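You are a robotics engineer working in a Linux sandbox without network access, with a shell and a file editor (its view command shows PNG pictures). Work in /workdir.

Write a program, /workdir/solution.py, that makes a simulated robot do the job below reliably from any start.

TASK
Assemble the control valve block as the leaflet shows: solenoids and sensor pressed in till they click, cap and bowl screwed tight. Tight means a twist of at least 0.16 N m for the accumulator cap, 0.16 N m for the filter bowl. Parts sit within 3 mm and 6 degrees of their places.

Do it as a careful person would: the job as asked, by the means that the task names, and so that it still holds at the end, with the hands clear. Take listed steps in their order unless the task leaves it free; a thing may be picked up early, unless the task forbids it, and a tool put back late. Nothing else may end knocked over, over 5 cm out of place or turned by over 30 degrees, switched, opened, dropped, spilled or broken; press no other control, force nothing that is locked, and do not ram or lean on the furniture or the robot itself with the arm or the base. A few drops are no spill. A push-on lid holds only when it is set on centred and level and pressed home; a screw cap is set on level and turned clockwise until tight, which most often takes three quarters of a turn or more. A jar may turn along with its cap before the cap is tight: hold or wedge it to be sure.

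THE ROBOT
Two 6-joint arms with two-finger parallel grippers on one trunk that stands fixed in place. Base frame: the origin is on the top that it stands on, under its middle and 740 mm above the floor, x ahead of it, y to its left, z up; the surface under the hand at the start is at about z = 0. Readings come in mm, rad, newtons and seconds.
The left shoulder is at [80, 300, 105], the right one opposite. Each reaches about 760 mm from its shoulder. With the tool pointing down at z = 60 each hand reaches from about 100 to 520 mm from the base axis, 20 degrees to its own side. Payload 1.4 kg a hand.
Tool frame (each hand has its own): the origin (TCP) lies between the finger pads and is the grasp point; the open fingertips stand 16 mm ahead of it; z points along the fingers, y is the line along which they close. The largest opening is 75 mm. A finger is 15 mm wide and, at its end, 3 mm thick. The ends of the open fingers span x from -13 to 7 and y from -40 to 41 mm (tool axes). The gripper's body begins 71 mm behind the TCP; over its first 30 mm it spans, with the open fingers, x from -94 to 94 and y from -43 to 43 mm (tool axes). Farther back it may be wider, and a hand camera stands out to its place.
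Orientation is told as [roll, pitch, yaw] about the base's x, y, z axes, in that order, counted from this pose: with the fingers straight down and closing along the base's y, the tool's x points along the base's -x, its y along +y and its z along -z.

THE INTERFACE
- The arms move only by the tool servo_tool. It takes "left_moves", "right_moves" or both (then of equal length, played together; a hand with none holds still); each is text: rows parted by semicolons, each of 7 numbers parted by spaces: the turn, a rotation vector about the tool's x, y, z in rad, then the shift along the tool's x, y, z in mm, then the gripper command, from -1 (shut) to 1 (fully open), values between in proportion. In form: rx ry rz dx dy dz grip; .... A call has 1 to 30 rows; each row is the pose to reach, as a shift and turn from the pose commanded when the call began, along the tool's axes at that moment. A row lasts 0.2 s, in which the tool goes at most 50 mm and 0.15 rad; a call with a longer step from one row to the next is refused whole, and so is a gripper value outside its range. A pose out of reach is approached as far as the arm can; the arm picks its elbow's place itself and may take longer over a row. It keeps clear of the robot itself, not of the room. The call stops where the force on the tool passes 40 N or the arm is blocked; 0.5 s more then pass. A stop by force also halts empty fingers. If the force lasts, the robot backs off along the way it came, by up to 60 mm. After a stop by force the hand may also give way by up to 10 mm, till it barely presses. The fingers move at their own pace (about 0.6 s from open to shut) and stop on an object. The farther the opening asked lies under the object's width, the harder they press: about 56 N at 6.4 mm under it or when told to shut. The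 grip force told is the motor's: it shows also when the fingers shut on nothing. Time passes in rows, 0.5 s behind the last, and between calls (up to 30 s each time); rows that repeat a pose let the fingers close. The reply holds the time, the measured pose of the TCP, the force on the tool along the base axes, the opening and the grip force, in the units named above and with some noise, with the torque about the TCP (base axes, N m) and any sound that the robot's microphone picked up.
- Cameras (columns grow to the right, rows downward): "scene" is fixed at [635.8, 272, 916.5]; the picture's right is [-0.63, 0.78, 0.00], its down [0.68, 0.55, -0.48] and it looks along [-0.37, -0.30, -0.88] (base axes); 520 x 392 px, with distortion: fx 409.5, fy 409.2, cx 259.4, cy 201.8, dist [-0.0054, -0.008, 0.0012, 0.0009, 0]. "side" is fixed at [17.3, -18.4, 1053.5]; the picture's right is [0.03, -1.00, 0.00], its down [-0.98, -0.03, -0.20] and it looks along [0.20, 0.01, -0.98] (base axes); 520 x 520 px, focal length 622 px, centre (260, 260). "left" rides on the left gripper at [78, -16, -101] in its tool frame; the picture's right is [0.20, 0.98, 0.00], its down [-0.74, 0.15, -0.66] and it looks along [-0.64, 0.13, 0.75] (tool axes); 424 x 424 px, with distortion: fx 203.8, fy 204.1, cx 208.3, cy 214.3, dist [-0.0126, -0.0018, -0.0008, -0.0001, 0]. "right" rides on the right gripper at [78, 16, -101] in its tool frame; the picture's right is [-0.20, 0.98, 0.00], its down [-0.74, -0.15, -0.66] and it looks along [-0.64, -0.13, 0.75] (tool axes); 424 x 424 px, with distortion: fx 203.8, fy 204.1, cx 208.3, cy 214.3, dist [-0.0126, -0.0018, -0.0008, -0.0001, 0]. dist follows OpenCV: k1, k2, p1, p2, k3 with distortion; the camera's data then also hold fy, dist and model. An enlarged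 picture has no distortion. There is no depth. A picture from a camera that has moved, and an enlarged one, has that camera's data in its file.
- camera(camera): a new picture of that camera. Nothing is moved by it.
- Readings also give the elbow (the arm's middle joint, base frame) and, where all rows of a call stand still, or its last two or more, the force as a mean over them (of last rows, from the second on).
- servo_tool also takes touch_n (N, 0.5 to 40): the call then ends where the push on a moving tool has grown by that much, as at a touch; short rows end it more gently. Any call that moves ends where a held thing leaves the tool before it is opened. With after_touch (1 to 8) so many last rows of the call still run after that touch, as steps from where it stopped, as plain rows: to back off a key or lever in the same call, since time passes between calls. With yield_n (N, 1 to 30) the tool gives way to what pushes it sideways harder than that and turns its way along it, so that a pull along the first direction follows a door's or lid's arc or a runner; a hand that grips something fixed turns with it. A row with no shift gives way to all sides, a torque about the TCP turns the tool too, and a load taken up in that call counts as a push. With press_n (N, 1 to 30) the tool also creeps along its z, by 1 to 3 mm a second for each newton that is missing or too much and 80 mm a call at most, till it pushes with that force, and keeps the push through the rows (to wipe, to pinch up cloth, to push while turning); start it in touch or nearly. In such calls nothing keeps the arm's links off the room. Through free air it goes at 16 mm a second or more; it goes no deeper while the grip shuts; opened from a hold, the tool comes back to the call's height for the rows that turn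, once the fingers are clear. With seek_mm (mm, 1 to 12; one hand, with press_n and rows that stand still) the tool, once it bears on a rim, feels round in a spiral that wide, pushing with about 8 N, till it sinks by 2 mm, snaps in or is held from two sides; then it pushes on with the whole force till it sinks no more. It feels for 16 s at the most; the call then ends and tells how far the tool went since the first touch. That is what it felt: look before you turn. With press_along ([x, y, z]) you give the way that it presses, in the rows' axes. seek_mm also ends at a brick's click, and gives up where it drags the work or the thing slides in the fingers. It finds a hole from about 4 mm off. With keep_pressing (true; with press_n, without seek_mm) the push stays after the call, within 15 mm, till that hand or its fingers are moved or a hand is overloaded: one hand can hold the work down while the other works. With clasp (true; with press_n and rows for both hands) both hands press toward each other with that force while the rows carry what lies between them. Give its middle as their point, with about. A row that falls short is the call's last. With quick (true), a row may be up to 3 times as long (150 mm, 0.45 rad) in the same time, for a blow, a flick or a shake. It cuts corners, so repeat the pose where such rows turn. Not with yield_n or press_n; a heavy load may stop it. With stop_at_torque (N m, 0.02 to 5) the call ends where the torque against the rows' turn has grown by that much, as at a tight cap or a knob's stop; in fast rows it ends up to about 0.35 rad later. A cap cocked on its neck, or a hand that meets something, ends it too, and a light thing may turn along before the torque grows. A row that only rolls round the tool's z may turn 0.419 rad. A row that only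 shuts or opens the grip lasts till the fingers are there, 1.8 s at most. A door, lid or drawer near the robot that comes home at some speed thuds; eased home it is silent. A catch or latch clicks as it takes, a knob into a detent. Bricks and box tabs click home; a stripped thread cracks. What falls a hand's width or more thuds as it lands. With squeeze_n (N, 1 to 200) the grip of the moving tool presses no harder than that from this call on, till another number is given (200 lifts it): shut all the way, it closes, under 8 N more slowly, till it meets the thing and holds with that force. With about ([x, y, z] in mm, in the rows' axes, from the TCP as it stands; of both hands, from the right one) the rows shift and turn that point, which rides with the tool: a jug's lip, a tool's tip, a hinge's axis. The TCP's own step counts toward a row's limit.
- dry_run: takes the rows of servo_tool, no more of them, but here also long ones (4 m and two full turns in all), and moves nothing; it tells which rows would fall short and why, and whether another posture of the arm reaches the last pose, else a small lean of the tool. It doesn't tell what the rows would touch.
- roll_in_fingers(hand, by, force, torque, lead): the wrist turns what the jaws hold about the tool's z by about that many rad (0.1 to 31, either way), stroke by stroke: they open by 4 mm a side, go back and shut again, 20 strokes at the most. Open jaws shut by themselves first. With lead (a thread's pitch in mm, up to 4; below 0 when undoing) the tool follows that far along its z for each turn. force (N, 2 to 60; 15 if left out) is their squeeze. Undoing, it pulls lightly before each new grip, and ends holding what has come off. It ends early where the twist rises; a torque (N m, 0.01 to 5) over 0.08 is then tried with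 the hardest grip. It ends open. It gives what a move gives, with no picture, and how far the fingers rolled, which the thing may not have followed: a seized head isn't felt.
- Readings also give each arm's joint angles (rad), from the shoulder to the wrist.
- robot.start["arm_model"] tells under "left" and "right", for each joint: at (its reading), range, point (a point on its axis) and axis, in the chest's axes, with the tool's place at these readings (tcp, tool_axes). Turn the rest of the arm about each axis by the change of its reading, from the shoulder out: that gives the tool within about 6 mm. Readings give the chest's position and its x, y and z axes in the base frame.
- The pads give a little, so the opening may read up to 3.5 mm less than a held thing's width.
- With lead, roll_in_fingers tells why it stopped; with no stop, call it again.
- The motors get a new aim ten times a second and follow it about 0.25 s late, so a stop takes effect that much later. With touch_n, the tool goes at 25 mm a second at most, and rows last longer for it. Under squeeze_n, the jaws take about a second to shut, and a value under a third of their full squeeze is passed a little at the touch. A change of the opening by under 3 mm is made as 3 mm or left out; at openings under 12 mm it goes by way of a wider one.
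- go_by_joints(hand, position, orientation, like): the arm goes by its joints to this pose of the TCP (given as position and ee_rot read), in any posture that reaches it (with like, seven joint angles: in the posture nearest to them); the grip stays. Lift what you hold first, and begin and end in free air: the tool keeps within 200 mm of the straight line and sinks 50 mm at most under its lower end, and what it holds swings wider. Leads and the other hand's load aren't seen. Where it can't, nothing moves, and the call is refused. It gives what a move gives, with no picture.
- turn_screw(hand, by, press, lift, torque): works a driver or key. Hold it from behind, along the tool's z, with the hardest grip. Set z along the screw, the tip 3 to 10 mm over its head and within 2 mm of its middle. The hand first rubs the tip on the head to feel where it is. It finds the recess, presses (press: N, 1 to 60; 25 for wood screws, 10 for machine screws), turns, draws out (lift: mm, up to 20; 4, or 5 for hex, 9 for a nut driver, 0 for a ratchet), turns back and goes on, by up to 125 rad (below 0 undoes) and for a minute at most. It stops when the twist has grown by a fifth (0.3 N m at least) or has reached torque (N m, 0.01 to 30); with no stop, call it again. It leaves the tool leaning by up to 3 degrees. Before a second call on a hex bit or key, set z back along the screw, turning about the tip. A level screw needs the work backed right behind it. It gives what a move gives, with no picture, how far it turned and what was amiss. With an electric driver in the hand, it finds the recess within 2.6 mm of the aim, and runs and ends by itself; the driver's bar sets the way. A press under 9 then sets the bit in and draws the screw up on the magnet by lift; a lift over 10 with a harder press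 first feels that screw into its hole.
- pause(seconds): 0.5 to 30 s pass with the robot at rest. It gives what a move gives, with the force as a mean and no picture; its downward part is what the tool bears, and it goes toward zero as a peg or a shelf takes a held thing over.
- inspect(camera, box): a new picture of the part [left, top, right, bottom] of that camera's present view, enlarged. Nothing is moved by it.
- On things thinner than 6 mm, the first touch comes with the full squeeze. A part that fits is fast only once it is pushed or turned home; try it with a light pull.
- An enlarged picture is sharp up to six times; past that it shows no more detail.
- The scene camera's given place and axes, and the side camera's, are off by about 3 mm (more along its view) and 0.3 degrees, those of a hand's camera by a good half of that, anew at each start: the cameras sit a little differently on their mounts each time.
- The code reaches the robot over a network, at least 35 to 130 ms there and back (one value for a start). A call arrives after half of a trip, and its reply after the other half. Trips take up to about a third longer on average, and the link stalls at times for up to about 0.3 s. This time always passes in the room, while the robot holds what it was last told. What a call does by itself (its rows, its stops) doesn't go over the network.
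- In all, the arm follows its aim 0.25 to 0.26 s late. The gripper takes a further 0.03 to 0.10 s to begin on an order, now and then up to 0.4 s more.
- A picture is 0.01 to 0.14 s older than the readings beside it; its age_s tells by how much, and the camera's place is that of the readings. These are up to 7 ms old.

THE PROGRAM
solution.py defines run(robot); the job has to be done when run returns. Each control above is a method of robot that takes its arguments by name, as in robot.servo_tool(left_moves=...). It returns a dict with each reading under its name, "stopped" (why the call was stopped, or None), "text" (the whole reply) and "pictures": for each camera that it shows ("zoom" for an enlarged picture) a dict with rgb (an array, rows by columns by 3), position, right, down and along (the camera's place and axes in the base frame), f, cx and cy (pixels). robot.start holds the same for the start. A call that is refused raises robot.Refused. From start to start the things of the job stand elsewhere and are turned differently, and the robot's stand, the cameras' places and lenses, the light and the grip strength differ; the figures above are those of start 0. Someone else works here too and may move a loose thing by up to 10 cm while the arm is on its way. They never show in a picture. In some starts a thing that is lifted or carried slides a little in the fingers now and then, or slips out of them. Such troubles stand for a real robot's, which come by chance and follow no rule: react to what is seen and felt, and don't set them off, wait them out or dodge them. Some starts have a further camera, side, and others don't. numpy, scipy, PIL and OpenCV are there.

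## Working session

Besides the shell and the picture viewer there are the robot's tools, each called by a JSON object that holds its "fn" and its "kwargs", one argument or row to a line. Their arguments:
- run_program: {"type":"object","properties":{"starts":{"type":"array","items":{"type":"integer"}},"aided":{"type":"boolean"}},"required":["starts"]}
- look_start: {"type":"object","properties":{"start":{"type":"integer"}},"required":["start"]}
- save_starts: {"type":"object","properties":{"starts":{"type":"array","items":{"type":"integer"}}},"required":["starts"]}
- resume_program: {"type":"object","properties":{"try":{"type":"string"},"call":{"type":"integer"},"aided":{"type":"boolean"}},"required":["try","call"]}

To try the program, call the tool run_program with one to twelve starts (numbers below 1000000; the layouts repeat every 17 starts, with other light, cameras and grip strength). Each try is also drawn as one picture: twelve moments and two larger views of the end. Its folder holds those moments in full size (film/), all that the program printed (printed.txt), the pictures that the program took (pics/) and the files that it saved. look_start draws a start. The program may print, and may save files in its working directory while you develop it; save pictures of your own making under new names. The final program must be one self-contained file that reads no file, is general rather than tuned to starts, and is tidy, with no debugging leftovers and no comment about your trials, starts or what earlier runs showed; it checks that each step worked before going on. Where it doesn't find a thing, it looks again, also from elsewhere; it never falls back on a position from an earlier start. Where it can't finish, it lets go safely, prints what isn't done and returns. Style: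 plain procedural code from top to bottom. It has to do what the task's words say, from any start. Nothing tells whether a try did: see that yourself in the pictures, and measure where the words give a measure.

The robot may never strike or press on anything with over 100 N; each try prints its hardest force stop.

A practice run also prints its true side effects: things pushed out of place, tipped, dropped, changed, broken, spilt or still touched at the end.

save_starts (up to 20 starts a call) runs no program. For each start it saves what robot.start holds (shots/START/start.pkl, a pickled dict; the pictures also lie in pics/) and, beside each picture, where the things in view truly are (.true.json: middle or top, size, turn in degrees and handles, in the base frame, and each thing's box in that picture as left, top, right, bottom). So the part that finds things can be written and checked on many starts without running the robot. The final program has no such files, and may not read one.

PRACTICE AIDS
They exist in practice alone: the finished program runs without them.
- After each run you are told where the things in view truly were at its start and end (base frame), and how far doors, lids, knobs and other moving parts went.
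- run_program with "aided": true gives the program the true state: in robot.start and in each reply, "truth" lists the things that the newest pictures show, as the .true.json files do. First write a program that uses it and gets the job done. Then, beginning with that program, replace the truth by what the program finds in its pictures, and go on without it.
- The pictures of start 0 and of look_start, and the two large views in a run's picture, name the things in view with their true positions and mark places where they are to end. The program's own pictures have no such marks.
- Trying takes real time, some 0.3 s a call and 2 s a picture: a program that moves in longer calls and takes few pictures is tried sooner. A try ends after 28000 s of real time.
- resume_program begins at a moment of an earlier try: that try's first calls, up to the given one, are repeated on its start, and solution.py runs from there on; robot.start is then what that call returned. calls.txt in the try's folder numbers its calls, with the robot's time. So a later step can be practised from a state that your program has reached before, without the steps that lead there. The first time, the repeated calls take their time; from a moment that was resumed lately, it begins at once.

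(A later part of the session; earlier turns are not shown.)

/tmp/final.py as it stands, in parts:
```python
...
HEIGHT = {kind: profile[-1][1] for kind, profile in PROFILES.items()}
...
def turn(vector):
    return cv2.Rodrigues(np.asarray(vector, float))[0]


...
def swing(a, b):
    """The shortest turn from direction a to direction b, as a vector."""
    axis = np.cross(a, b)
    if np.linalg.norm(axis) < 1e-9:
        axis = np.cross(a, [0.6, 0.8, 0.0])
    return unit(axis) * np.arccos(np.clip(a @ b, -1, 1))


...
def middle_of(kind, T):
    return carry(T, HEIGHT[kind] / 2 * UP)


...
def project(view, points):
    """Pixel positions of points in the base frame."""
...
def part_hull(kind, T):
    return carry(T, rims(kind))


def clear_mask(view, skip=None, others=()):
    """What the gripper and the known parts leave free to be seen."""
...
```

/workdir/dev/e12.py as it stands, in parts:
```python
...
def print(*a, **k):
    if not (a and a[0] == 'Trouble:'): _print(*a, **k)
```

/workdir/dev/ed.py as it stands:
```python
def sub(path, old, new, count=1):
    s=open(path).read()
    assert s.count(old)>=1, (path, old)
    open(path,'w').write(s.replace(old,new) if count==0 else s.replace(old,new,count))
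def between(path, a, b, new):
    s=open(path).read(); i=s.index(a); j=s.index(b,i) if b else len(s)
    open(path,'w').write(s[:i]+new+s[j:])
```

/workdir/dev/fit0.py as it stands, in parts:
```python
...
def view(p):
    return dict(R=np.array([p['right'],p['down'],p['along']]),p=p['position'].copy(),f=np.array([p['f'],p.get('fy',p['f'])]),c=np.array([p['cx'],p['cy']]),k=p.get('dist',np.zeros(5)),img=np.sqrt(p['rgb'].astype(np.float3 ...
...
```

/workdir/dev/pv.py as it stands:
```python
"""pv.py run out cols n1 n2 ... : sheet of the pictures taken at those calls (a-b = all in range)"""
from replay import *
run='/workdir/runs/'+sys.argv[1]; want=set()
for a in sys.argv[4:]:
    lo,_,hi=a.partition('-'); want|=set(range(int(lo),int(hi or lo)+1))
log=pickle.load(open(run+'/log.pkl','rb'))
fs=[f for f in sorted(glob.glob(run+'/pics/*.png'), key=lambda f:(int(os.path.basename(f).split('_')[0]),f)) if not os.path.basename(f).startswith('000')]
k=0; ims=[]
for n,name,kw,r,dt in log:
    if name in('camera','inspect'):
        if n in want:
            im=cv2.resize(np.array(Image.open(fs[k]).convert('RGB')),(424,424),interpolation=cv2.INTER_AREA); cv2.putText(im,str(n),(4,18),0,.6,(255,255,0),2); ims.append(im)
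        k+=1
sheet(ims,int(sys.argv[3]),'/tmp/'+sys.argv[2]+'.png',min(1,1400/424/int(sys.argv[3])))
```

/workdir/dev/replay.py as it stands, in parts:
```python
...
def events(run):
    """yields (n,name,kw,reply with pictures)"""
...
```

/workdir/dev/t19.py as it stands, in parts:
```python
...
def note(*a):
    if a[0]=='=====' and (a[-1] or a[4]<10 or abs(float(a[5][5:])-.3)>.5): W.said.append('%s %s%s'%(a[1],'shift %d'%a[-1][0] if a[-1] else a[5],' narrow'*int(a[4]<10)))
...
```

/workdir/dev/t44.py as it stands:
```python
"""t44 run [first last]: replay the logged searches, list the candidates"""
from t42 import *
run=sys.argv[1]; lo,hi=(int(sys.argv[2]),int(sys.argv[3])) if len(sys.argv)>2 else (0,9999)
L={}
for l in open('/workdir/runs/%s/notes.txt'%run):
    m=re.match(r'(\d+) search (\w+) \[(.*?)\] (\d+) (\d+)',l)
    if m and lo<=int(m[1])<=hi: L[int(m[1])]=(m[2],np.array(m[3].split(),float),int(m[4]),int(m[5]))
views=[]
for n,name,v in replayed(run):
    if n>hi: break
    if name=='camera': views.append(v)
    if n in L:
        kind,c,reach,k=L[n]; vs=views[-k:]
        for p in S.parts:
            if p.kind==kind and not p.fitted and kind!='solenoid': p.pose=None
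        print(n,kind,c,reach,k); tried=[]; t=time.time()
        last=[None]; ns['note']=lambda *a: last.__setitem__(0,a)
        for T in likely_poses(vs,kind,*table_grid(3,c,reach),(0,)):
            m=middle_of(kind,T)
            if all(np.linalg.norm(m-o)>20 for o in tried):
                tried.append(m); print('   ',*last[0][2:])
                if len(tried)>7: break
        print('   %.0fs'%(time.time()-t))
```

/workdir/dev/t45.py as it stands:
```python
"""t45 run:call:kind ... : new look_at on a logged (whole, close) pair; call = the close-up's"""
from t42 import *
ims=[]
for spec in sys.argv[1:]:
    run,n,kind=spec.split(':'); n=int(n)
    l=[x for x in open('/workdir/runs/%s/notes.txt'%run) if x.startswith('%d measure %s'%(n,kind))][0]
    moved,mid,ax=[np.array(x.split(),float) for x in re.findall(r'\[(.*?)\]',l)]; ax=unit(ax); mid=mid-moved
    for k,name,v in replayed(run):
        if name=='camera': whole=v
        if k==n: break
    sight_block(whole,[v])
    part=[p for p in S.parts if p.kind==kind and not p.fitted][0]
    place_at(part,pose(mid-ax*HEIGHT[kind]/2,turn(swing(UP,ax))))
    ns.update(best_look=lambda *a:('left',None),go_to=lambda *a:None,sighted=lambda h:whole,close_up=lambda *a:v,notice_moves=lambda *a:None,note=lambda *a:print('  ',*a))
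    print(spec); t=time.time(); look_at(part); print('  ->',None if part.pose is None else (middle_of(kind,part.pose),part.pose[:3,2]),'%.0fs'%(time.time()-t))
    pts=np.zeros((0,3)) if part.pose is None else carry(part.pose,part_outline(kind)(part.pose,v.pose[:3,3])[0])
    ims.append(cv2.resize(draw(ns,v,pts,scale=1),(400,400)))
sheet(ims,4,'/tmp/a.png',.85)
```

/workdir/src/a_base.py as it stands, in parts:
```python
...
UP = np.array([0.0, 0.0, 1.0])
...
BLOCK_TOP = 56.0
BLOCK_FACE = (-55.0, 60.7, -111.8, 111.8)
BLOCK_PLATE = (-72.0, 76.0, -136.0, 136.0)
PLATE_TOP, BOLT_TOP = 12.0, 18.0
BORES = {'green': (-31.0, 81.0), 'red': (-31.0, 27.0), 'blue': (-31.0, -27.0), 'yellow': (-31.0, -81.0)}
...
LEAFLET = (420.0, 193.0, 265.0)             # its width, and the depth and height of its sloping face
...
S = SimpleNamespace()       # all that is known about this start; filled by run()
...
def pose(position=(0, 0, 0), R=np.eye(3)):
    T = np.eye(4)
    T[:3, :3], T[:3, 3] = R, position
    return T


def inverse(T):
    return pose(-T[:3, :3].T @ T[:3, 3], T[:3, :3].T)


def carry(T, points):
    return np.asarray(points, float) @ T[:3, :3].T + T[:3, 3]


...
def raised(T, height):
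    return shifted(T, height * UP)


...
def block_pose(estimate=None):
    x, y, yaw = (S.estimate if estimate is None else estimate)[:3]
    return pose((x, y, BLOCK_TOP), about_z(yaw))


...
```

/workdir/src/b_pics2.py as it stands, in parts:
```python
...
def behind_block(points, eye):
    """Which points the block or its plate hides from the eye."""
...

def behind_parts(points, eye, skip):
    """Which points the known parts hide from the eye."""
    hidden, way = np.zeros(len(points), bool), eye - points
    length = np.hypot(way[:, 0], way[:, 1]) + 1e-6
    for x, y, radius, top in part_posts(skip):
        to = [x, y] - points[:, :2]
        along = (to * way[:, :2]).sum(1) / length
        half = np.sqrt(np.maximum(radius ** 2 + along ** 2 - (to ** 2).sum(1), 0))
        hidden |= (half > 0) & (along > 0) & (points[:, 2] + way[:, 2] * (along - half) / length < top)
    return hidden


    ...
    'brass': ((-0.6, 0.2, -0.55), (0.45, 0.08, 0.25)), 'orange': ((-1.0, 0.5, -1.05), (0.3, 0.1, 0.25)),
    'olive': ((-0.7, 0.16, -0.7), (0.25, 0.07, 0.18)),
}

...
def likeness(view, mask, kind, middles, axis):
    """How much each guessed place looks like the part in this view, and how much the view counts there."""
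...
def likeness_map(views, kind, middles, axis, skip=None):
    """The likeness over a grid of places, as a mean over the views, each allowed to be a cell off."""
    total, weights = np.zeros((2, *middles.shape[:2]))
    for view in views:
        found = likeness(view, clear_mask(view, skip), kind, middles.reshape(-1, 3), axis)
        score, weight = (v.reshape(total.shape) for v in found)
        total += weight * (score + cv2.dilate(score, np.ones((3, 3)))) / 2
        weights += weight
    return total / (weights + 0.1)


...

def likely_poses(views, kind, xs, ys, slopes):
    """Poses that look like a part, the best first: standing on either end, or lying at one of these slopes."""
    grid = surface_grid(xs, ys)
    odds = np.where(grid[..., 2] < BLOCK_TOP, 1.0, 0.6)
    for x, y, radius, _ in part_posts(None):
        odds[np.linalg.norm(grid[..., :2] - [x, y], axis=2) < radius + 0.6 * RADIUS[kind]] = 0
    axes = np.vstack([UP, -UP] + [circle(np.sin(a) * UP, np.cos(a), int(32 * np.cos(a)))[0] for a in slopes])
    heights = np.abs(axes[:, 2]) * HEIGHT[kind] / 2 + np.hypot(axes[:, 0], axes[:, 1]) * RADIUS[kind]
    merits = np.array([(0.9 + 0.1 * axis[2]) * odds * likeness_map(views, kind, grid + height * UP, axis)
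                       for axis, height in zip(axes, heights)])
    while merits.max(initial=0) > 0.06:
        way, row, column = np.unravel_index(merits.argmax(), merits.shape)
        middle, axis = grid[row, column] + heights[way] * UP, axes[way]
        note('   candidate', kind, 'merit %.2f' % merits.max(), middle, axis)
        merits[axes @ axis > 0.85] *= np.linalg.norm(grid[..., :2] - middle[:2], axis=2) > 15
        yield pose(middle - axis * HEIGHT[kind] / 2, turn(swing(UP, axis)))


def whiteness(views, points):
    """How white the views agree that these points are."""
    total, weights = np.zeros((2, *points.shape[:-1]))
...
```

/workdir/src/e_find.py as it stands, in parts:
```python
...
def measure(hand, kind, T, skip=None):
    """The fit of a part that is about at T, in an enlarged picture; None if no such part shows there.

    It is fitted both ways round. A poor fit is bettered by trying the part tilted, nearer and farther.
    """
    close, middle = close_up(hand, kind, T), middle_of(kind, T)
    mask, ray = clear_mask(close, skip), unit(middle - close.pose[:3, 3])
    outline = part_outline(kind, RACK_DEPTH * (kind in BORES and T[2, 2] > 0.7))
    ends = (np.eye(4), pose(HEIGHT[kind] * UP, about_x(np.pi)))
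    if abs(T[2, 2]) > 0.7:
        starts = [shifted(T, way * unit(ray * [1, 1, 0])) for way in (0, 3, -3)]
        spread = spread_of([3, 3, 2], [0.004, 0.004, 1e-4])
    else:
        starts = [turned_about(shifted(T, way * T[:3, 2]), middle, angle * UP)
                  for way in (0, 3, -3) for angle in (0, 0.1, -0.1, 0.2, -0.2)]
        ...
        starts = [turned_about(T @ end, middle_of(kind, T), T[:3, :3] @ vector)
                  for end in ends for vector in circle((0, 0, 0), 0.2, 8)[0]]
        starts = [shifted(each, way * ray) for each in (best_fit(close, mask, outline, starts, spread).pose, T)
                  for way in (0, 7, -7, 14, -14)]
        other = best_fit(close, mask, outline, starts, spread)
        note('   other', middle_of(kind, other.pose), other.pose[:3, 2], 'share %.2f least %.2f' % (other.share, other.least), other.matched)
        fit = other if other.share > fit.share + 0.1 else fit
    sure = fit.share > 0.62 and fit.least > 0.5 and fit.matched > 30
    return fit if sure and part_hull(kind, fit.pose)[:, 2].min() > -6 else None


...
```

```bash
cd /workdir; cat > /tmp/ed1.py <<'EOF'
from ed import *
sub('src/a_base.py',"BLOCK_PLATE = (-72.0, 76.0, -136.0, 136.0)\nPLATE_TOP, BOLT_TOP = 12.0, 18.0","BLOCK_PLATE = (-70.5, 73.0, -137.5, 137.5)\nPLATE_TOP, BOLT_TOP = 10.0, 18.0")
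sub('src/b_pics2.py','''def behind_parts(''','''def loose_mask(view, skip):
    """What is left free to be seen of a loose part; the edges of the block and its plate could pass for its own."""
    mask, eye = clear_mask(view, skip), view.pose[:3, 3]
    for (x0, x1, y0, y1), heights in ((BLOCK_FACE, (PLATE_TOP, BLOCK_TOP)), (BLOCK_PLATE, (0, PLATE_TOP))):
        for z in heights:
            corners = carry(raised(block_pose(), z - BLOCK_TOP), [(x0, y0, 0), (x1, y0, 0), (x1, y1, 0), (x0, y1, 0)])
            points = np.linspace(corners, np.roll(corners, 1, 0), 25)
            shown = ~behind_block(points + UP, eye) & ((points - eye) @ view.pose[:3, 2] > 40)
            pieces = np.rint(project(view, np.stack([points[:-1], points[1:]], 2)[shown[:-1] & shown[1:]]))
            cv2.polylines(mask, list(pieces.astype(np.int32)), False, 0, int(view.focal[0] / 60))
    return mask


def behind_parts(''')
sub('src/b_pics2.py',"likeness(view, clear_mask(view, skip), kind,","likeness(view, loose_mask(view, skip), kind,")
sub('src/e_find.py',"mask, ray = clear_mask(close, skip),","mask, ray = loose_mask(close, skip),")
sub('src/b_pics2.py','''    'olive': ((-0.7, 0.16, -0.7), (0.25, 0.07, 0.18)),
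''','''    'olive': ((-0.7, 0.16, -0.7), (0.25, 0.07, 0.18)), 'orange tipped': ((-0.4, 0.47, -1.2), (0.35, 0.1, 0.25)),
    'steel tipped': ((-0.3, 0.04, 0.0), (0.42, 0.06, 0.05)), 'slate tipped': ((-0.8, 0.0, 0.08), (0.5, 0.06, 0.05)),
''')
sub('src/b_pics2.py',"""    odds = np.where(grid[..., 2] < BLOCK_TOP, 1.0, 0.6)
""","""    odds = np.where(grid[..., 2] < BLOCK_TOP, 1.0, 0.6)
    ahead, aside, _ = np.moveaxis(carry(inverse(S.leaflet), grid), 2, 0)
    odds[(ahead > 0) & (np.abs(aside) < LEAFLET[0] / 2)] = 0
""")
EOF
PYTHONPATH=dev python3 /tmp/ed1.py; sed -n 1,41p dev/replay.py | grep -n "src\|build" ; cd dev; sed -i 's/(0,)):/[LYING_SLOPE.get(kind,0)]):/' t44.py; (timeout 500 python3 t44.py 037_start0 200 400 > /tmp/o1.txt 2>&1 &); timeout 500 python3 t44.py 037_start14 77 130;  timeout 300 python3 t44.py 037_start14 897 1000; cat /tmp/o1.txt
```

```text
3:SRC=sorted(glob.glob('/workdir/src/[a-y]_*.py'))
4:def build(ns=None):
97 piston [344.39  24.87 110.95] 135 6
    merit 0.22 [424.   -16.24  12.  ] [1. 0. 0.]
    merit 0.16 [262.   124.76  17.  ] [0. 0. 1.]
    merit 0.15 [340.   -58.24  73.  ] [0. 0. 1.]
    merit 0.12 [268.   -76.24  73.  ] [-0. -0. -1.]
    merit 0.11 [358.    82.76  22.  ] [1. 0. 0.]
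    merit 0.11 [268.   -28.24  73.  ] [-0. -0. -1.]
    merit 0.10 [259.   103.76  17.  ] [0. 0. 1.]
    merit 0.09 [247.    73.76  27.  ] [0. 0. 1.]
   25s
915 cap [342.37  23.98 108.75] 135 6
    merit 0.20 [283.    79.64  29.5 ] [-0. -1.  0.]
    merit 0.19 [304.    79.64  29.5 ] [-0. -1.  0.]
    merit 0.15 [340.    79.64  29.5 ] [-0. -1.  0.]
    merit 0.14 [250.   -55.36  29.5 ] [1. 0. 0.]
    merit 0.14 [ 250.   -103.36   29.5 ] [1. 0. 0.]
    merit 0.13 [250.   -76.36  29.5 ] [1. 0. 0.]
    merit 0.12 [415.   -49.36  14.  ] [0. 0. 1.]
    merit 0.12 [394.   -46.36  14.  ] [0. 0. 1.]
   24s
962 cap [342.37  23.98 108.75] 240 10
    merit 0.27 [517.    46.64  19.5 ] [0. 1. 0.]
    merit 0.18 [565.   178.64  19.5 ] [0. 1. 0.]
    merit 0.18 [ 340.   -181.36   29.5 ] [0. 1. 0.]
    merit 0.15 [ 247.   -106.36   29.5 ] [1. 0. 0.]
    merit 0.15 [ 247.   -163.36   29.5 ] [1. 0. 0.]
    merit 0.14 [298.   154.64  19.5 ] [1. 0. 0.]
    merit 0.13 [247.   -58.36  29.5 ] [1. 0. 0.]
    merit 0.13 [247.     1.64  29.5 ] [0.98 0.2  0.  ]
   63s
219 bowl [358.46   1.02 142.67] 135 6
    merit 0.26 [328.    72.76  32.5 ] [-0. -1.  0.]
    merit 0.21 [289.    72.76  32.5 ] [-0. -1.  0.]
    merit 0.12 [361.    75.76  32.5 ] [-0. -1.  0.]
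    merit 0.08 [271.    90.76  32.5 ] [-0. -1.  0.]
    merit 0.08 [268.    66.76  32.5 ] [1. 0. 0.]
    merit 0.07 [250.   117.76  26.  ] [0. 0. 1.]
    merit 0.07 [352.    96.76  22.5 ] [0.2  0.98 0.  ]
    merit 0.06 [253.   -98.24  36.  ] [0. 0. 1.]
   27s
262 bowl [358.46   1.02 142.67] 240 9
    merit 0.21 [331.    72.76  32.5 ] [-0. -1.  0.]
    merit 0.19 [304.    72.76  32.5 ] [-0. -1.  0.]
    merit 0.14 [271.    69.76  32.5 ] [-0. -1.  0.]
    merit 0.10 [ 301.   -164.24   32.5 ] [-0.2   0.98  0.  ]
    merit 0.09 [ 259.   -161.24   32.5 ] [1. 0. 0.]
    merit 0.09 [364.    75.76  32.5 ] [-0. -1.  0.]
    merit 0.08 [268.   213.76  22.5 ] [1. 0. 0.]
    merit 0.08 [271.    93.76  22.5 ] [-0. -1.  0.]
   64s
338 sensor [235.19 -52.22 104.66] 135 5
    merit 0.23 [139.    -2.53  12.64] [ 0.97  0.2  -0.1 ]
    merit 0.13 [ 268.   -134.53   78.  ] [0. 0. 1.]
    merit 0.11 [ 241.   -176.53   32.  ] [0. 0. 1.]
    merit 0.07 [262.    36.47  78.  ] [0. 0. 1.]
    merit 0.07 [160.     6.47  12.64] [-0.95 -0.3  -0.1 ]
    merit 0.07 [355.    78.47  32.  ] [0. 0. 1.]
    merit 0.07 [118.    -5.53  12.64] [-0.99 -0.1  -0.1 ]
    merit 0.07 [259.   -11.53  78.  ] [0. 0. 1.]
   15s
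```

```bash
cd /workdir; cat > /tmp/ed1.py <<'EOF'
from ed import *
sub('src/b_pics2.py','''def likely_poses(''','''def is_possible(kind, T):
    """Whether a part can be at T without being sunk into the table or into the block's side."""
    (x, y, z), (x0, x1, y0, y1) = carry(inverse(block_pose()), part_hull(kind, T)).T, BLOCK_FACE
    sunk = np.min([x - x0, x1 - x, y - y0, y1 - y, -z], 0).max()
    return z.min() > -6 - BLOCK_TOP and (sunk < 6 or middle_of(kind, T)[2] > BLOCK_TOP)


def likely_poses(''')
sub('src/b_pics2.py','''        middle, axis = grid[row, column] + heights[way] * UP, axes[way]
        note('   candidate', kind, 'merit %.2f' % merits.max(), middle, axis)
        merits[axes @ axis > 0.85] *= np.linalg.norm(grid[..., :2] - middle[:2], axis=2) > 15
        yield pose(middle - axis * HEIGHT[kind] / 2, turn(swing(UP, axis)))
''','''        middle, axis = grid[row, column] + heights[way] * UP, axes[way]
        T = pose(middle - axis * HEIGHT[kind] / 2, turn(swing(UP, axis)))
        if is_possible(kind, T):
            note('   candidate', kind, 'merit %.2f' % merits.max(), middle, axis)
            merits[axes @ axis > 0.85] *= np.linalg.norm(grid[..., :2] - middle[:2], axis=2) > 15
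            yield T
        merits[way, row, column] = 0
''')
sub('src/e_find.py',"return fit if sure and part_hull(kind, fit.pose)[:, 2].min() > -6 else None","return fit if sure and is_possible(kind, fit.pose) else None")
EOF
PYTHONPATH=dev python3 /tmp/ed1.py; cd dev;  (timeout 560 python3 t44.py 037_start0 200 300 > /tmp/o1.txt 2>&1 &); timeout 300 python3 t44.py 037_start14 897 1000; cat /tmp/o1.txt; timeout 400 python3 t45.py 037_start14:100:piston 036_start1:123:cap 036_start12:222:cartridge 036_start3:203:cap 036_start3:924:red 036_start10:347:bowl 037_start0:273:bowl 2>&1 | grep -v "candidate\|other\|shift"
```

```text
915 cap [342.37  23.98 108.75] 135 6
    merit 0.20 [283.    79.64  29.5 ] [-0. -1.  0.]
    merit 0.19 [304.    79.64  29.5 ] [-0. -1.  0.]
    merit 0.15 [340.    79.64  29.5 ] [-0. -1.  0.]
    merit 0.12 [415.   -49.36  14.  ] [0. 0. 1.]
    merit 0.12 [394.   -46.36  14.  ] [0. 0. 1.]
    merit 0.12 [ 244.   -100.36   29.5 ] [0.98 0.2  0.  ]
    merit 0.12 [244.    43.64  29.5 ] [1. 0. 0.]
    merit 0.11 [247.     4.64  29.5 ] [1. 0. 0.]
   21s
962 cap [342.37  23.98 108.75] 240 10
    merit 0.27 [517.    46.64  19.5 ] [0. 1. 0.]
    merit 0.18 [565.   178.64  19.5 ] [0. 1. 0.]
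    merit 0.18 [ 340.   -181.36   29.5 ] [0. 1. 0.]
    merit 0.15 [ 247.   -106.36   29.5 ] [1. 0. 0.]
    merit 0.15 [ 247.   -163.36   29.5 ] [1. 0. 0.]
    merit 0.14 [298.   154.64  19.5 ] [1. 0. 0.]
    merit 0.13 [247.   -58.36  29.5 ] [1. 0. 0.]
    merit 0.12 [280.    82.64  29.5 ] [-0. -1.  0.]
   65s
037_start14:100:piston
   measure piston moved [-0.93 -1.97  0.43] at [415.57 -22.67  17.43] [-0. -0.  1.] share 0.25 least 0.20 69 reversed 0.25
   measure piston moved [ 0.82  0.17 -1.67] at [426.82 -24.06  18.52] [-0.35 -0.1   0.93] share 0.34 least 0.22 90 reversed 0.33
   measure piston moved [ 0.02  0.79 -0.11] at [424.02 -17.44  11.89] [ 1.   -0.01  0.  ] share 0.88 least 0.83 236 reversed 0.88
  -> (array([424.02, -17.44,  11.89]), array([ 1.  , -0.01,  0.  ])) 8s
036_start1:123:cap
   measure cap moved [ 0.56  0.53 -0.05] at [214.56 266.92  13.95] [ 0. -0.  1.] share 0.30 least 0.26 59 reversed 0.32
   measure cap moved [2.57 0.25 1.94] at [214.57 267.36  22.05] [-0.35 -0.1   0.93] share 0.45 least 0.31 86 reversed 0.56
      like cap 0.55 0.41
  -> (array([217.3 , 267.  ,  21.36]), array([ 0.55,  0.06, -0.84])) 4s
036_start12:222:cartridge
   measure cartridge moved [-0.34  0.28 -0.1 ] at [456.66 109.24  22.4 ] [ 0. -0.  1.] share 0.29 least 0.16 42 reversed 0.30
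   measure cartridge moved [-0.49 -0.81  0.37] at [469.51  96.56  26.26] [-0.46  0.53  0.72] share 0.37 least 0.30 76 reversed 0.36
  -> (array([469.76,  97.5 ,  24.74]), array([-0.52,  0.46,  0.72])) 4s
036_start3:203:cap
   measure cap moved [-3.48  0.7   4.23] at [500.02 200.89  18.23] [-0. -0.  1.] share 0.63 least 0.61 127 reversed 0.86
  -> (array([499.86, 200.92,  16.57]), array([ 0.,  0., -1.])) 0s
036_start3:924:red
   measure red moved [-1.1   1.57 -0.08] at [266.9  434.57  27.92] [-0.  0.  1.] share 0.87 least 0.64 54 reversed 0.73
      like red 0.18 0.18
   measure red moved [ 0.05 -1.56 -0.14] at [252.05 454.97  27.77] [-0.24  0.27  0.93] share 0.20 least 0.17 33 reversed 0.16
   measure red moved [-1.57  1.53 -0.18] at [254.43 426.06  27.73] [ 0.3   0.2  -0.93] share 0.45 least 0.02 10 reversed 0.69
      like red 0.09 0.09
   measure red moved [ 0.   -0.35 -0.25] at [252.   456.18  23.32] [0.1  0.69 0.72] share 0.20 least 0.14 33 reversed 0.14
  -> None 5s
036_start10:347:bowl
   measure bowl moved [ 0.54  1.59 -0.  ] at [ 328.54 -262.67   34.5 ] [ 0.02  1.   -0.  ] share 0.30 least 0.13 24 reversed 0.27
   measure bowl moved [0.46 1.78 0.65] at [ 328.46 -259.47   79.15] [-0.03 -1.    0.  ] share 0.10 least 0.09 12 reversed 0.10
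   measure bowl moved [0.11 5.62 0.75] at [ 328.11 -255.62   79.25] [0.1 1.  0. ] share 0.10 least 0.06 24 reversed 0.10
   measure bowl moved [2.16 0.35 0.42] at [ 326.16 -288.89   32.81] [-0.35  0.1   0.93] share 0.08 least 0.04 15 reversed 0.07
  -> None 7s
037_start0:273:bowl
   measure bowl moved [-0.33  3.64 -0.75] at [ 313.17 -163.28   33.75] [-0.21  0.98  0.  ] share 0.40 least 0.39 70 reversed 0.42
   measure bowl moved [ 1.   -2.28 -1.55] at [ 309.   -191.55   29.3 ] [-0.05 -0.92 -0.39] share 0.52 least 0.46 103 reversed 0.48
   measure bowl moved [-0.28 -2.39 -1.06] at [ 313.72 -191.66   29.79] [-0.05  0.92  0.39] share 0.47 least 0.27 78 reversed 0.49
   measure bowl moved [ 0.58 -2.2  -1.71] at [ 324.58 -191.47   29.14] [ 0.07 -0.92 -0.39] share 0.44 least 0.29 102 reversed 0.41
  -> None 8s
```

View /tmp/a.png

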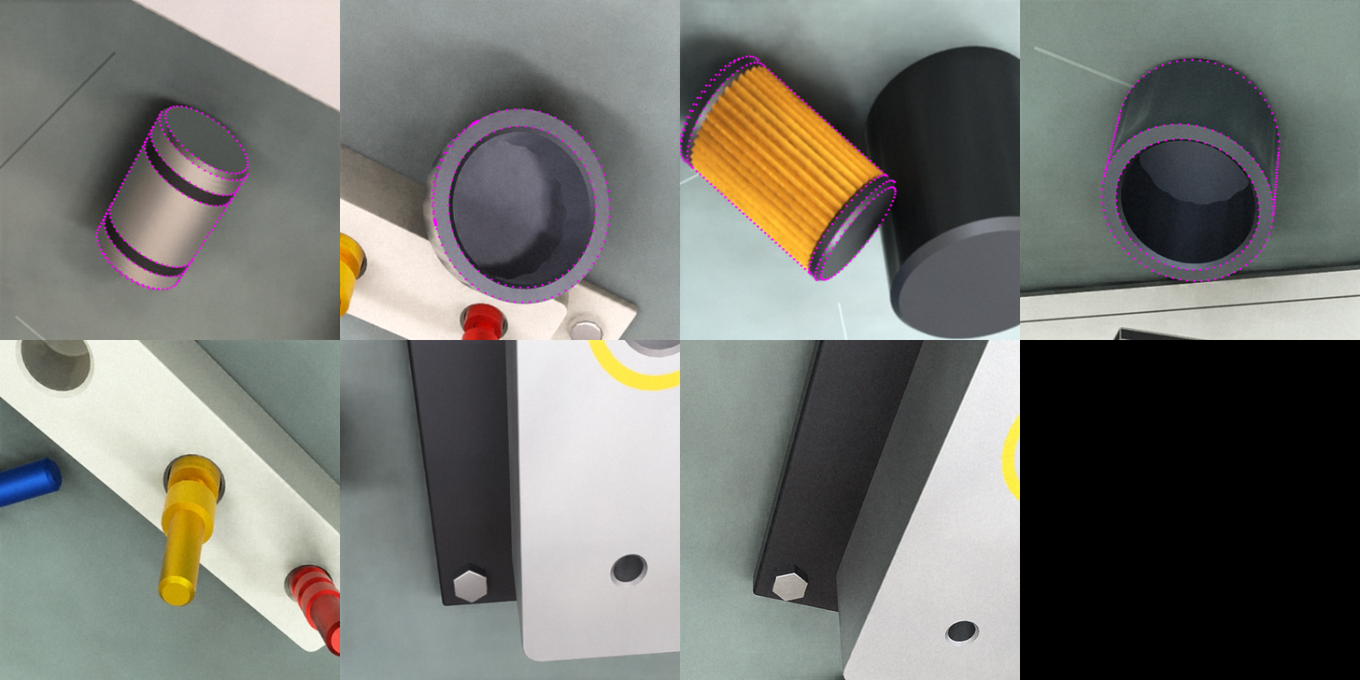

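```bash
cd /workdir/dev; cat /tmp/o1.txt; awk '$1>=962 && $1<1100' ../runs/037_start14/notes.txt | grep "TROUBLE\|DROP\|FAILED\|search\|candidate\|measure cap\|like cap" | cut -c1-150 | head -24; echo; awk '$1>=1990 && $1<2090' ../runs/037_start14/notes.txt | grep -v "candidate\|shift\|other" | cut -c1-170 | head -70
```

```text
219 bowl [358.46   1.02 142.67] 135 6
    merit 0.08 [271.    90.76  32.5 ] [-0. -1.  0.]
    merit 0.07 [250.   117.76  26.  ] [0. 0. 1.]
    merit 0.07 [352.    96.76  22.5 ] [0.2  0.98 0.  ]
    merit 0.06 [286.   123.76  22.5 ] [0. 1. 0.]
   25s
262 bowl [358.46   1.02 142.67] 240 9
    merit 0.08 [268.   213.76  22.5 ] [1. 0. 0.]
    merit 0.08 [271.    93.76  22.5 ] [-0. -1.  0.]
    merit 0.07 [448.   -98.24  26.  ] [0. 0. 1.]
    merit 0.07 [268.   180.76  22.5 ] [1. 0. 0.]
    merit 0.07 [523.   111.76  22.5 ] [0.2  0.98 0.  ]
   70s
962 search cap [342.37  23.98 108.75] 240 10
962    candidate cap merit 0.23 [517.    46.62  14.  ] [0. 0. 1.]
965 measure cap moved [-1.3   1.81  0.19] at [518.7   45.43  14.19] [-0.  0.  1.] share 0.35 least 0.26 67 reversed 0.30
965    candidate cap merit 0.23 [512.    45.62  20.11] [-0.24  0.27  0.93]
966 measure cap moved [-0.71  0.94  1.48] at [511.29  46.56  21.6 ] [-0.24  0.27  0.93] share 0.32 least 0.32 67 reversed 0.40
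966    candidate cap merit 0.18 [504.    51.62  23.63] [-0.7   0.    0.72]
967 measure cap moved [ 2.8  -1.36 -0.68] at [506.8   50.26  22.95] [-0.7   0.    0.72] share 0.31 least 0.20 65 reversed 0.29
967    candidate cap merit 0.17 [510.    49.62  20.11] [ 0.3  -0.2   0.93]
968 measure cap moved [ 0.88 -0.07 -0.2 ] at [510.88  49.55  19.92] [ 0.3  -0.2   0.93] share 0.27 least 0.21 48 reversed 0.31
968    candidate cap merit 0.15 [ 334.   -178.38   31.5 ] [-0. -1.  0.]
972 measure cap moved [ 0.2  -1.92 -0.71] at [ 331.2  -181.8    30.79] [ 0.2  -0.98 -0.  ] share 0.16 least 0.12 26 reversed 0.19
972    candidate cap merit 0.18 [ 326.   -188.37   23.41] [-0.34  0.86  0.39]
973 measure cap moved [0.04 0.24 0.59] at [ 326.04 -188.12   24.01] [-0.33  0.86  0.39] share 0.25 least 0.12 49 reversed 0.25
973    candidate cap merit 0.16 [ 342.   -186.37   35.41] [0.05 0.92 0.39]
974 measure cap moved [-0.57 -2.13 -0.88] at [ 341.43 -188.49   34.53] [0.17 0.91 0.39] share 0.31 least 0.23 72 reversed 0.34
974    candidate cap merit 0.14 [ 326.   -188.37   23.41] [ 0.25 -0.89 -0.39]
975 measure cap moved [ 0.79  0.48 -0.15] at [ 326.79 -187.88   23.26] [ 0.25 -0.89 -0.39] share 0.26 least 0.17 36 reversed 0.31
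975    candidate cap merit 0.15 [ 340.   -178.38   31.5 ] [0. 1. 0.]
975    candidate cap merit 0.14 [ 352.   -178.38   31.5 ] [-0. -1.  0.]
975    candidate cap merit 0.13 [514.    46.62  19.5 ] [0. 1. 0.]
975    candidate cap merit 0.13 [ 322.   -178.38   31.5 ] [0. 1. 0.]
975    candidate cap merit 0.13 [ 355.   -175.38   31.5 ] [0. 1. 0.]
978 measure cap moved [ 1.2  -0.04  0.92] at [ 344.2  -179.92   32.42] [-0.04  1.    0.01] share 0.32 least 0.29 76 reversed 0.30
978    candidate cap merit 0.13 [ 336.   -182.37   31.5 ] [0. 1. 0.]

1990 search red [302.18  34.72 151.21] 135 6
1993 measure red moved [-1.61  1.73 -0.05] at [311.39 102.37   4.95] [-0.04 -1.    0.  ] share 0.65 least 0.47 144 reversed 0.52
1993    like red 0.37 0.03
1995 ===== red left [0.5  0.17 2.08 0.89 1.57 1.9 ] 7.0 lean -1.34 [1, (array([145.  ,  39.64,   0.  ]), np.float64(-0.9000000000000006))]
1998 measure red moved [ 0.41  0.27 -0.06] at [308.58 102.01  10.6 ] [-0.17 -0.96  0.22] share 0.96 least 0.95 257 reversed 0.54
1999    settle [ 0.67 -0.37  0.32 -0.22  0.02  0.02]
2002 measure red moved [ 0.29 -1.07 -0.55] at [308.87 102.44  10.05] [-0.16 -0.96  0.21] share 0.93 least 0.93 206 reversed 0.50
2003    settle [ 0.14 -0.24 -1.03 -0.1  -0.09  0.08]
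2004 width 8.6
2006 hold change [ 0.52  0.68 -0.58] [ 0.05 -0.23  0.21] share 0.98 149 w 8.6
2008 hold change [ 1.45 -0.93  0.9 ] [0.02 0.03 0.07] share 0.97 152 w 8.6
2009    settle [-0.15  0.01  1.03  0.19 -0.14  0.1 ]
2009    lower [ 0.15 -0.01 -1.03] lag 0.0 [ 0.1  0.2 -0.6]
2010    lower [ 0.63 -1.04 -2.58] lag 2.5 [ 0.8  0.3 -0.1]
2011    lower [ 0.1  -0.12 -7.58] lag 1.5 [ 0.8 -0.5  0.6]
2012    lower [  0.07  -0.1  -11.58] lag 1.4 [-0.4 -0.9  0.5]
2013    lower [  0.09  -0.69 -12.4 ] lag 4.6 [-1.6 -0.1  3.9]
2014    lower [  0.29  -0.59 -12.49] lag 8.5 [-0.1  0.9  7.9]
2014 set down [137.4   27.83   4.49] [0.56 0.83 0.  ]
2020 measure red moved [-0.68 -0.83 -0.46] at [156.76  51.79   4.54] [ 0.55  0.83 -0.  ] share 0.94 least 0.91 261 reversed 0.60
2020    like red 0.54 0.06
2022 ===== red left [0.6  0.   2.49 0.64 1.02 1.59] 14.0 lean 1.02 [0, (array([390.  , 179.54,   0.  ]), np.float64(-1.3500000000000003))]
2025 measure red moved [0.61 0.14 0.64] at [155.87  50.42   5.17] [ 0.55  0.84 -0.  ] share 0.94 least 0.90 261 reversed 0.60
2026    settle [-0.57  0.28  0.04 -0.14  0.26 -0.31]
2029 measure red moved [ 0.46 -0.2   0.07] at [156.33  50.23   5.24] [ 0.55  0.83 -0.  ] share 0.90 least 0.89 248 reversed 0.55
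2030    settle [ 0.12  0.62 -5.31  0.04  0.22 -0.17]
2031 TROUBLE the left hand is held up 
2036 measure red moved [-0.65 -0.21 -0.5 ] at [155.68  51.52   4.75] [ 0.55  0.83 -0.  ] share 0.95 least 0.93 266 reversed 0.54
2036    like red 0.53 0.07
2038 ===== red left [ 0.6  -0.    2.49  0.64  1.02  1.59] 14.0 lean 1.03 [0, (array([390.  , 179.55,   0.  ]), np.float64(-1.3500000000000003))]
2041 measure red moved [ 0.45 -0.68  0.36] at [156.14  50.84   5.11] [ 0.55  0.83 -0.  ] share 0.94 least 0.90 261 reversed 0.58
2042    settle [ 0.14 -0.42  4.62  0.24 -0.15  0.33]
2045 measure red moved [ 0.47 -0.46  0.03] at [156.6   50.37   5.14] [ 0.55  0.83 -0.  ] share 0.87 least 0.84 240 reversed 0.57
2046    settle [ 0.05  0.39 -5.26 -0.09  0.01 -0.09]
2047 TROUBLE the left hand is held up 
2052 measure red moved [ 0.41 -0.6  -0.53] at [155.51  51.27   4.61] [ 0.55  0.83 -0.  ] share 0.97 least 0.97 271 reversed 0.50
2052    like red 0.54 0.06
2054 ===== red left [0.61 0.   2.49 0.64 1.02 1.59] 14.0 lean 1.02 [0, (array([390.  , 179.57,   0.  ]), np.float64(-1.3500000000000003))]
2057 measure red moved [ 0.46 -0.38  0.56] at [155.96  50.89   5.17] [ 0.55  0.83 -0.  ] share 0.94 least 0.89 261 reversed 0.56
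2058    settle [-0.35 -0.46  5.45 -0.09  0.03  0.08]
2059    settle [ 0.25 -0.73  0.85 -0.15 -0.05  0.08]
2062 measure red moved [ 0.29 -0.54  0.06] at [156.26  50.35   5.23] [ 0.55  0.83 -0.  ] share 0.91 least 0.90 250 reversed 0.57
2063    settle [-0.62  0.47 -5.31  0.34  0.25 -0.24]
2064 TROUBLE the left hand is held up 
2069 measure red moved [-0.39 -0.6  -0.5 ] at [155.87  51.25   4.73] [ 0.55  0.83 -0.01] share 0.94 least 0.93 263 reversed 0.52
2069    like red 0.53 0.06
2071 ===== red left [0.6  0.   2.49 0.64 1.02 1.59] 14.0 lean 1.03 [0, (array([390.  , 179.57,   0.  ]), np.float64(-1.3500000000000003))]
2074 measure red moved [ 0.33 -0.36  0.52] at [156.2   50.89   5.25] [ 0.55  0.84 -0.  ] share 0.91 least 0.87 255 reversed 0.60
2075    settle [ 0.76 -0.32  3.71  0.02 -0.33  0.26]
2078 measure red moved [-0.45 -0.57  0.03] at [155.76  50.32   5.29] [ 0.55  0.83 -0.  ] share 0.87 least 0.81 239 reversed 0.52
2079    settle [-0.66  0.57 -4.63 -0.08  0.08 -0.36]
2080 TROUBLE the left hand is held up 
2082 FAILED red [156.2   50.89   5.25] [ 0.55  0.83 -0.  ]
2085 measure blue moved [ 0.13 -0.19  0.09] at [337.13 316.53  28.09] [ 0. -0.  1.] share 0.98 least 0.97 185 reversed 0.64
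2085    like blue 0.70 0.08
2087 ===== blue left [-0.06 -0.13  2.24  0.66  1.57  0.  ] 14.0 lean 0.37 []
```

```bash
cd /workdir/dev; grep -v "candidate\|shift\|spotted" ../runs/037_start33/notes.txt | sed -n '/DROP piston/,/FAILED/p' | cut -c1-190 | head -90
```

```text
70 DROP piston from about [337.25 225.94 118.62]
71 TROUBLE the piston slipped out of the fingers 
76 seat piston [-0.2   0.09  2.97] [-0.32 -0.14] share 0.23 37
84 search piston [341.86 224.04 106.24] 135 4
87 measure piston moved [-0.99 -0.33 -0.17] at [261.01 235.38  72.83] [-0. -0.  1.] share 0.24 least 0.23 64 reversed 0.24
87    other [258.96 235.62  73.61] [ 0.23 -0.03  0.97] share 0.27 least 0.20 69
88 measure piston moved [ 3.8  -0.75  0.28] at [267.8  234.47  76.47] [-0.35  0.1   0.93] share 0.23 least 0.19 58 reversed 0.23
88    other [261.75 237.31  83.63] [-0.53  0.04  0.85] share 0.54 least 0.51 124
88    other [260.77 236.99  85.02] [-0.54 -0.02  0.84] share 0.46 least 0.35 115
89 measure piston moved [ 1.06  0.14 -0.16] at [265.06 233.37  76.03] [ 0.31 -0.2  -0.93] share 0.27 least 0.19 68 reversed 0.26
89    other [269.4  232.29  68.26] [-0.49  0.29  0.83] share 0.35 least 0.23 82
89    other [271.63 233.59  68.24] [ 0.49 -0.08 -0.87] share 0.59 least 0.36 107
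89    other [265.59 234.81  79.36] [ 0.48 -0.09 -0.87] share 0.60 least 0.30 113
90 measure piston moved [ 0.04  0.05 -0.28] at [294.04 249.27  76.27] [-0.7  -0.    0.72] share 0.23 least 0.02 54 reversed 0.23
90    other [291.69 249.25  73.4 ] [ 0.49 -0.   -0.87] share 0.38 least 0.17 89
90    other [292.43 249.24  72.12] [ 0.49 -0.   -0.87] share 0.38 least 0.16 86
93 measure piston moved [ 0.79 -0.45 -0.45] at [399.29 238.26  16.55] [0. 0. 1.] share 0.26 least 0.19 73 reversed 0.27
93    other [399.62 238.71  15.38] [-0.02 -0.29 -0.96] share 0.39 least 0.37 105
93    other [399.56 238.65  15.86] [ 0.23 -0.34 -0.91] share 0.45 least 0.42 117
93    other [403.1  231.88   4.05] [ 0.22 -0.29 -0.93] share 0.48 least 0.45 128
94 measure piston moved [-0.3   0.21 -0.74] at [401.7  239.46  19.46] [-0.24  0.27  0.93] share 0.46 least 0.33 122 reversed 0.46
94    other [405.02 229.51   6.56] [-0.17  0.48  0.86] share 0.58 least 0.53 130
94    other [407.45 222.79  -5.64] [-0.17  0.48  0.86] share 0.59 least 0.57 132
95 measure piston moved [ 0.17 -0.34 -1.39] at [396.17 236.91  19.17] [0.1  0.69 0.72] share 0.36 least 0.33 94 reversed 0.35
95    other [393.52 243.57  28.54] [0.27 0.55 0.79] share 0.49 least 0.38 131
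95    other [394.12 239.81  23.07] [-0.37 -0.54 -0.76] share 0.51 least 0.40 135
96 measure piston moved [ 0.85 -0.35 -0.51] at [396.85 246.89  19.68] [-0.05 -0.36  0.93] share 0.30 least 0.21 76 reversed 0.29
96    other [397.1  246.11  18.09] [ 0.07  0.22 -0.97] share 0.29 least 0.21 76
99 measure piston moved [ 0.4  -0.7  -0.35] at [262.4  185.5   72.65] [0. 0. 1.] share 0.26 least 0.23 69 reversed 0.26
99    other [263.76 183.5   69.35] [ 0.13  0.07 -0.99] share 0.26 least 0.21 63
100 measure piston moved [-0.16  0.71  0.06] at [267.84 181.96  76.62] [-0.59  0.38  0.72] share 0.25 least 0.15 62 reversed 0.25
100    other [267.13 182.46  76.49] [-0.38  0.46  0.8 ] share 0.41 least 0.30 105
100    other [261.04 187.09  87.01] [-0.49  0.34  0.8 ] share 0.50 least 0.44 108
100    other [262.56 187.05  84.84] [-0.53  0.12  0.84] share 0.48 least 0.38 118
101 measure piston moved [ 1.23 -2.16  0.3 ] at [263.23 185.09  73.3 ] [ 0. -0.  1.] share 0.18 least 0.14 49 reversed 0.18
101    other [265.17 183.94  67.66] [ 0.15  0.19 -0.97] share 0.26 least 0.21 61
101    other [262.73 187.73  72.94] [ 0.1   0.4  -0.91] share 0.25 least 0.22 66
102 measure piston moved [-0.17 -0.02 -0.74] at [261.83 175.23  75.81] [-0.1   0.69  0.72] share 0.12 least 0.08 33 reversed 0.12
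102    other [260.46 177.02  78.35] [0.03 0.75 0.66] share 0.23 least 0.17 61
102    other [259.5  178.04  80.4 ] [0.13 0.8  0.59] share 0.22 least 0.19 57
105 measure piston moved [ 0.87  0.68 -0.28] at [255.37 324.88  16.72] [-0. -0.  1.] share 0.32 least 0.24 88 reversed 0.32
105    other [257.91 325.13  13.53] [-0.14 -0.13  0.98] share 0.41 least 0.32 111
105    other [259.93 325.68   9.9 ] [ 0.14  0.13 -0.98] share 0.41 least 0.31 111
106 measure piston moved [ 1.25  0.91 -0.86] at [247.25 324.13  19.33] [-0.35 -0.1   0.93] share 0.38 least 0.27 97 reversed 0.37
106    other [258.17 324.51   6.16] [-0.49 -0.01  0.87] share 0.57 least 0.49 131
106    other [258.67 326.15   5.27] [-0.48 -0.12  0.87] share 0.62 least 0.57 142
106    other [258.86 326.2    4.92] [-0.48 -0.12  0.87] share 0.61 least 0.58 141
107 measure piston moved [ 1.21  1.   -0.64] at [251.21 318.23  19.91] [-0.59  0.38  0.72] share 0.21 least 0.16 56 reversed 0.20
107    other [259.1  321.25   7.03] [ 0.48 -0.25 -0.84] share 0.29 least 0.21 79
107    other [251.85 324.01  17.5 ] [ 0.49  0.01 -0.87] share 0.56 least 0.49 128
107    other [253.26 324.85  14.94] [ 0.48  0.12 -0.87] share 0.60 least 0.57 134
107    other [257.07 325.77   8.1 ] [ 0.48  0.12 -0.87] share 0.62 least 0.60 140
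108 measure piston moved [-3.23 -0.95  0.04] at [258.77 324.27  20.23] [-0.35 -0.1   0.93] share 0.29 least 0.18 79 reversed 0.29
108    other [261.39 324.04  20.15] [ 0.5   0.12 -0.86] share 0.51 least 0.45 121
108    other [268.49 325.7    8.15] [ 0.49  0.12 -0.86] share 0.52 least 0.43 125
129 search piston [341.86 224.04 106.24] 240 10
133 measure piston moved [-0.59  0.05  1.09] at [324.41 228.46  74.09] [-0.  0.  1.] share 0.31 least 0.30 82 reversed 0.31
133    other [325.07 227.37  82.85] [ 0.44 -0.17 -0.88] share 0.70 least 0.65 147
133    other [329.66 225.57  74.2 ] [ 0.45 -0.18 -0.87] share 0.76 least 0.55 151
133    other [329.19 225.75  75.11] [ 0.45 -0.18 -0.87] share 0.79 least 0.61 158
133    other [327.95 226.3   79.75] [ 0.53 -0.22 -0.82] share 0.68 least 0.66 147
133    like piston 0.32 0.14
135 ===== piston left [ 0.24  0.23  1.67  1.3   1.52 -0.04] 14.0 lean 2.59 [1, (array([250.  , -75.59,   0.  ]), np.float64(0.7499999999999984))]
138 measure piston moved [-1.23  0.38  1.58] at [328.34 224.75  84.44] [ 0.44 -0.17 -0.88] share 0.70 least 0.67 159 reversed 0.70
138    other [327.53 225.08  84.52] [-0.4   0.15  0.9 ] share 0.73 least 0.66 149
138    other [327.61 227.3   83.84] [-0.39 -0.    0.92] share 0.79 least 0.65 158
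138    other [327.25 227.31  84.76] [-0.38  0.    0.92] share 0.79 least 0.63 153
138 TROUBLE the piston needs another grasp 
143 seat piston [-0.06  0.01  3.42] [-0.2  -0.05] share 0.21 33
153 search piston [328.33 224.76  84.46] 135 5
156 measure piston moved [ 0.38 -0.57 -0.  ] at [403.38 238.36  17.  ] [-0. -0.  1.] share 0.26 least 0.19 70 reversed 0.27
156    other [402.75 238.86  14.76] [ 0.14 -0.19 -0.97] share 0.41 least 0.23 109
156    other [402.68 238.63  15.5 ] [-0.24  0.35  0.91] share 0.52 least 0.47 134
156    other [400.97 244.17  23.9 ] [ 0.17 -0.46 -0.87] share 0.61 least 0.54 141
156    other [401.11 243.78  23.21] [ 0.17 -0.46 -0.87] share 0.59 least 0.53 137
157 measure piston moved [-0.18 -1.31 -1.82] at [401.82 240.11  18.38] [-0.24  0.27  0.93] share 0.41 least 0.28 111 reversed 0.44
157    other [402.03 240.42  19.21] [ 0.16 -0.37 -0.92] share 0.53 least 0.49 136
157    other [398.81 247.19  29.08] [ 0.23 -0.45 -0.86] share 0.62 least 0.53 133
157    other [397.1  250.    34.52] [ 0.24 -0.45 -0.86] share 0.61 least 0.52 133
158 measure piston moved [-1.07  2.66  0.18] at [396.93 240.08  20.74] [0.1  0.69 0.72] share 0.31 least 0.28 80 reversed 0.29
158    other [398.57 236.89  18.27] [0.05 0.55 0.83] share 0.46 least 0.39 119
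158    other [402.47 228.61   5.26] [0.05 0.5  0.87] share 0.48 least 0.33 129
159 measure piston moved [-0.69 -0.91  0.35] at [401.31 240.51  20.9 ] [ 0.29 -0.63 -0.72] share 0.41 least 0.31 107 reversed 0.42
159    other [406.13 230.57   7.45] [-0.27  0.5   0.82] share 0.65 least 0.51 129
159    other [403.17 237.31  17.57] [-0.27  0.47  0.84] share 0.57 least 0.49 114
162 measure piston moved [ 0.03  0.77 -0.61] at [244.03 323.7   16.39] [-0. -0.  1.] share 0.24 least 0.15 66 reversed 0.25
162    other [245.93 325.1   13.49] [-0.06 -0.13  0.99] share 0.29 least 0.19 80
162    other [250.73 325.12  13.05] [ 0.35  0.07 -0.93] share 0.38 least 0.29 100
162    other [258.6  326.22   4.35] [ 0.49  0.12 -0.86] share 0.63 least 0.61 140
162    other [259.61 326.28   3.96] [ 0.49  0.12 -0.86] share 0.58 least 0.55 131
```

```bash
cd /workdir/dev; python3 - <<'EOF'
from t42 import *
for n,name,kw,r in events('/workdir/runs/037_start14'):
    if 2024<=n<=2032 and 'left_position' in r: print(n,name,r['left_position'],r['left_ee_rot'],r['left_contact_force'],r['left_wrist_torque'],r['left_grip_width'],r['left_joint angles'], r['text'][:0])
EOF
python3 pv.py 037_start14 a 3 2024 2028 2029
```

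```text
2026 servo_tool [168.1, 76.1, 24.9] [0.036, 0.511, 0.991] [1.2, -0.5, 0.2] [-0.01, -0.03, 0.0] 22.0 [0.62, -0.016, 0.0, 2.449, 0.73, 1.059, 1.595] 
2027 servo_tool [167.6, 75.7, 19.3] [0.038, 0.515, 0.984] [-0.8, 1.7, 8.2] [0.57, -0.74, 0.28] 21.8 [0.618, 0.003, 0.0, 2.457, 0.705, 1.056, 1.587] 
2030 servo_tool [167.8, 75.5, 19.4] [0.035, 0.515, 0.985] [-1.2, 1.6, 5.9] [0.5, -0.62, 0.3] 21.8 [0.618, 0.002, 0.0, 2.459, 0.702, 1.054, 1.588] 
2031 servo_tool [167.2, 75.5, 20.9] [0.038, 0.529, 0.983] [-3.7, 3.1, 11.9] [0.81, -1.03, 0.47] 21.6 [0.613, 0.007, 0.0, 2.456, 0.709, 1.04, 1.578] 
2032 servo_tool [167.0, 76.0, 21.2] [0.037, 0.532, 0.976] [-1.4, -0.2, 3.5] [0.23, -0.24, 0.09] 22.0 [0.611, 0.007, 0.0, 2.456, 0.712, 1.038, 1.567] 
```

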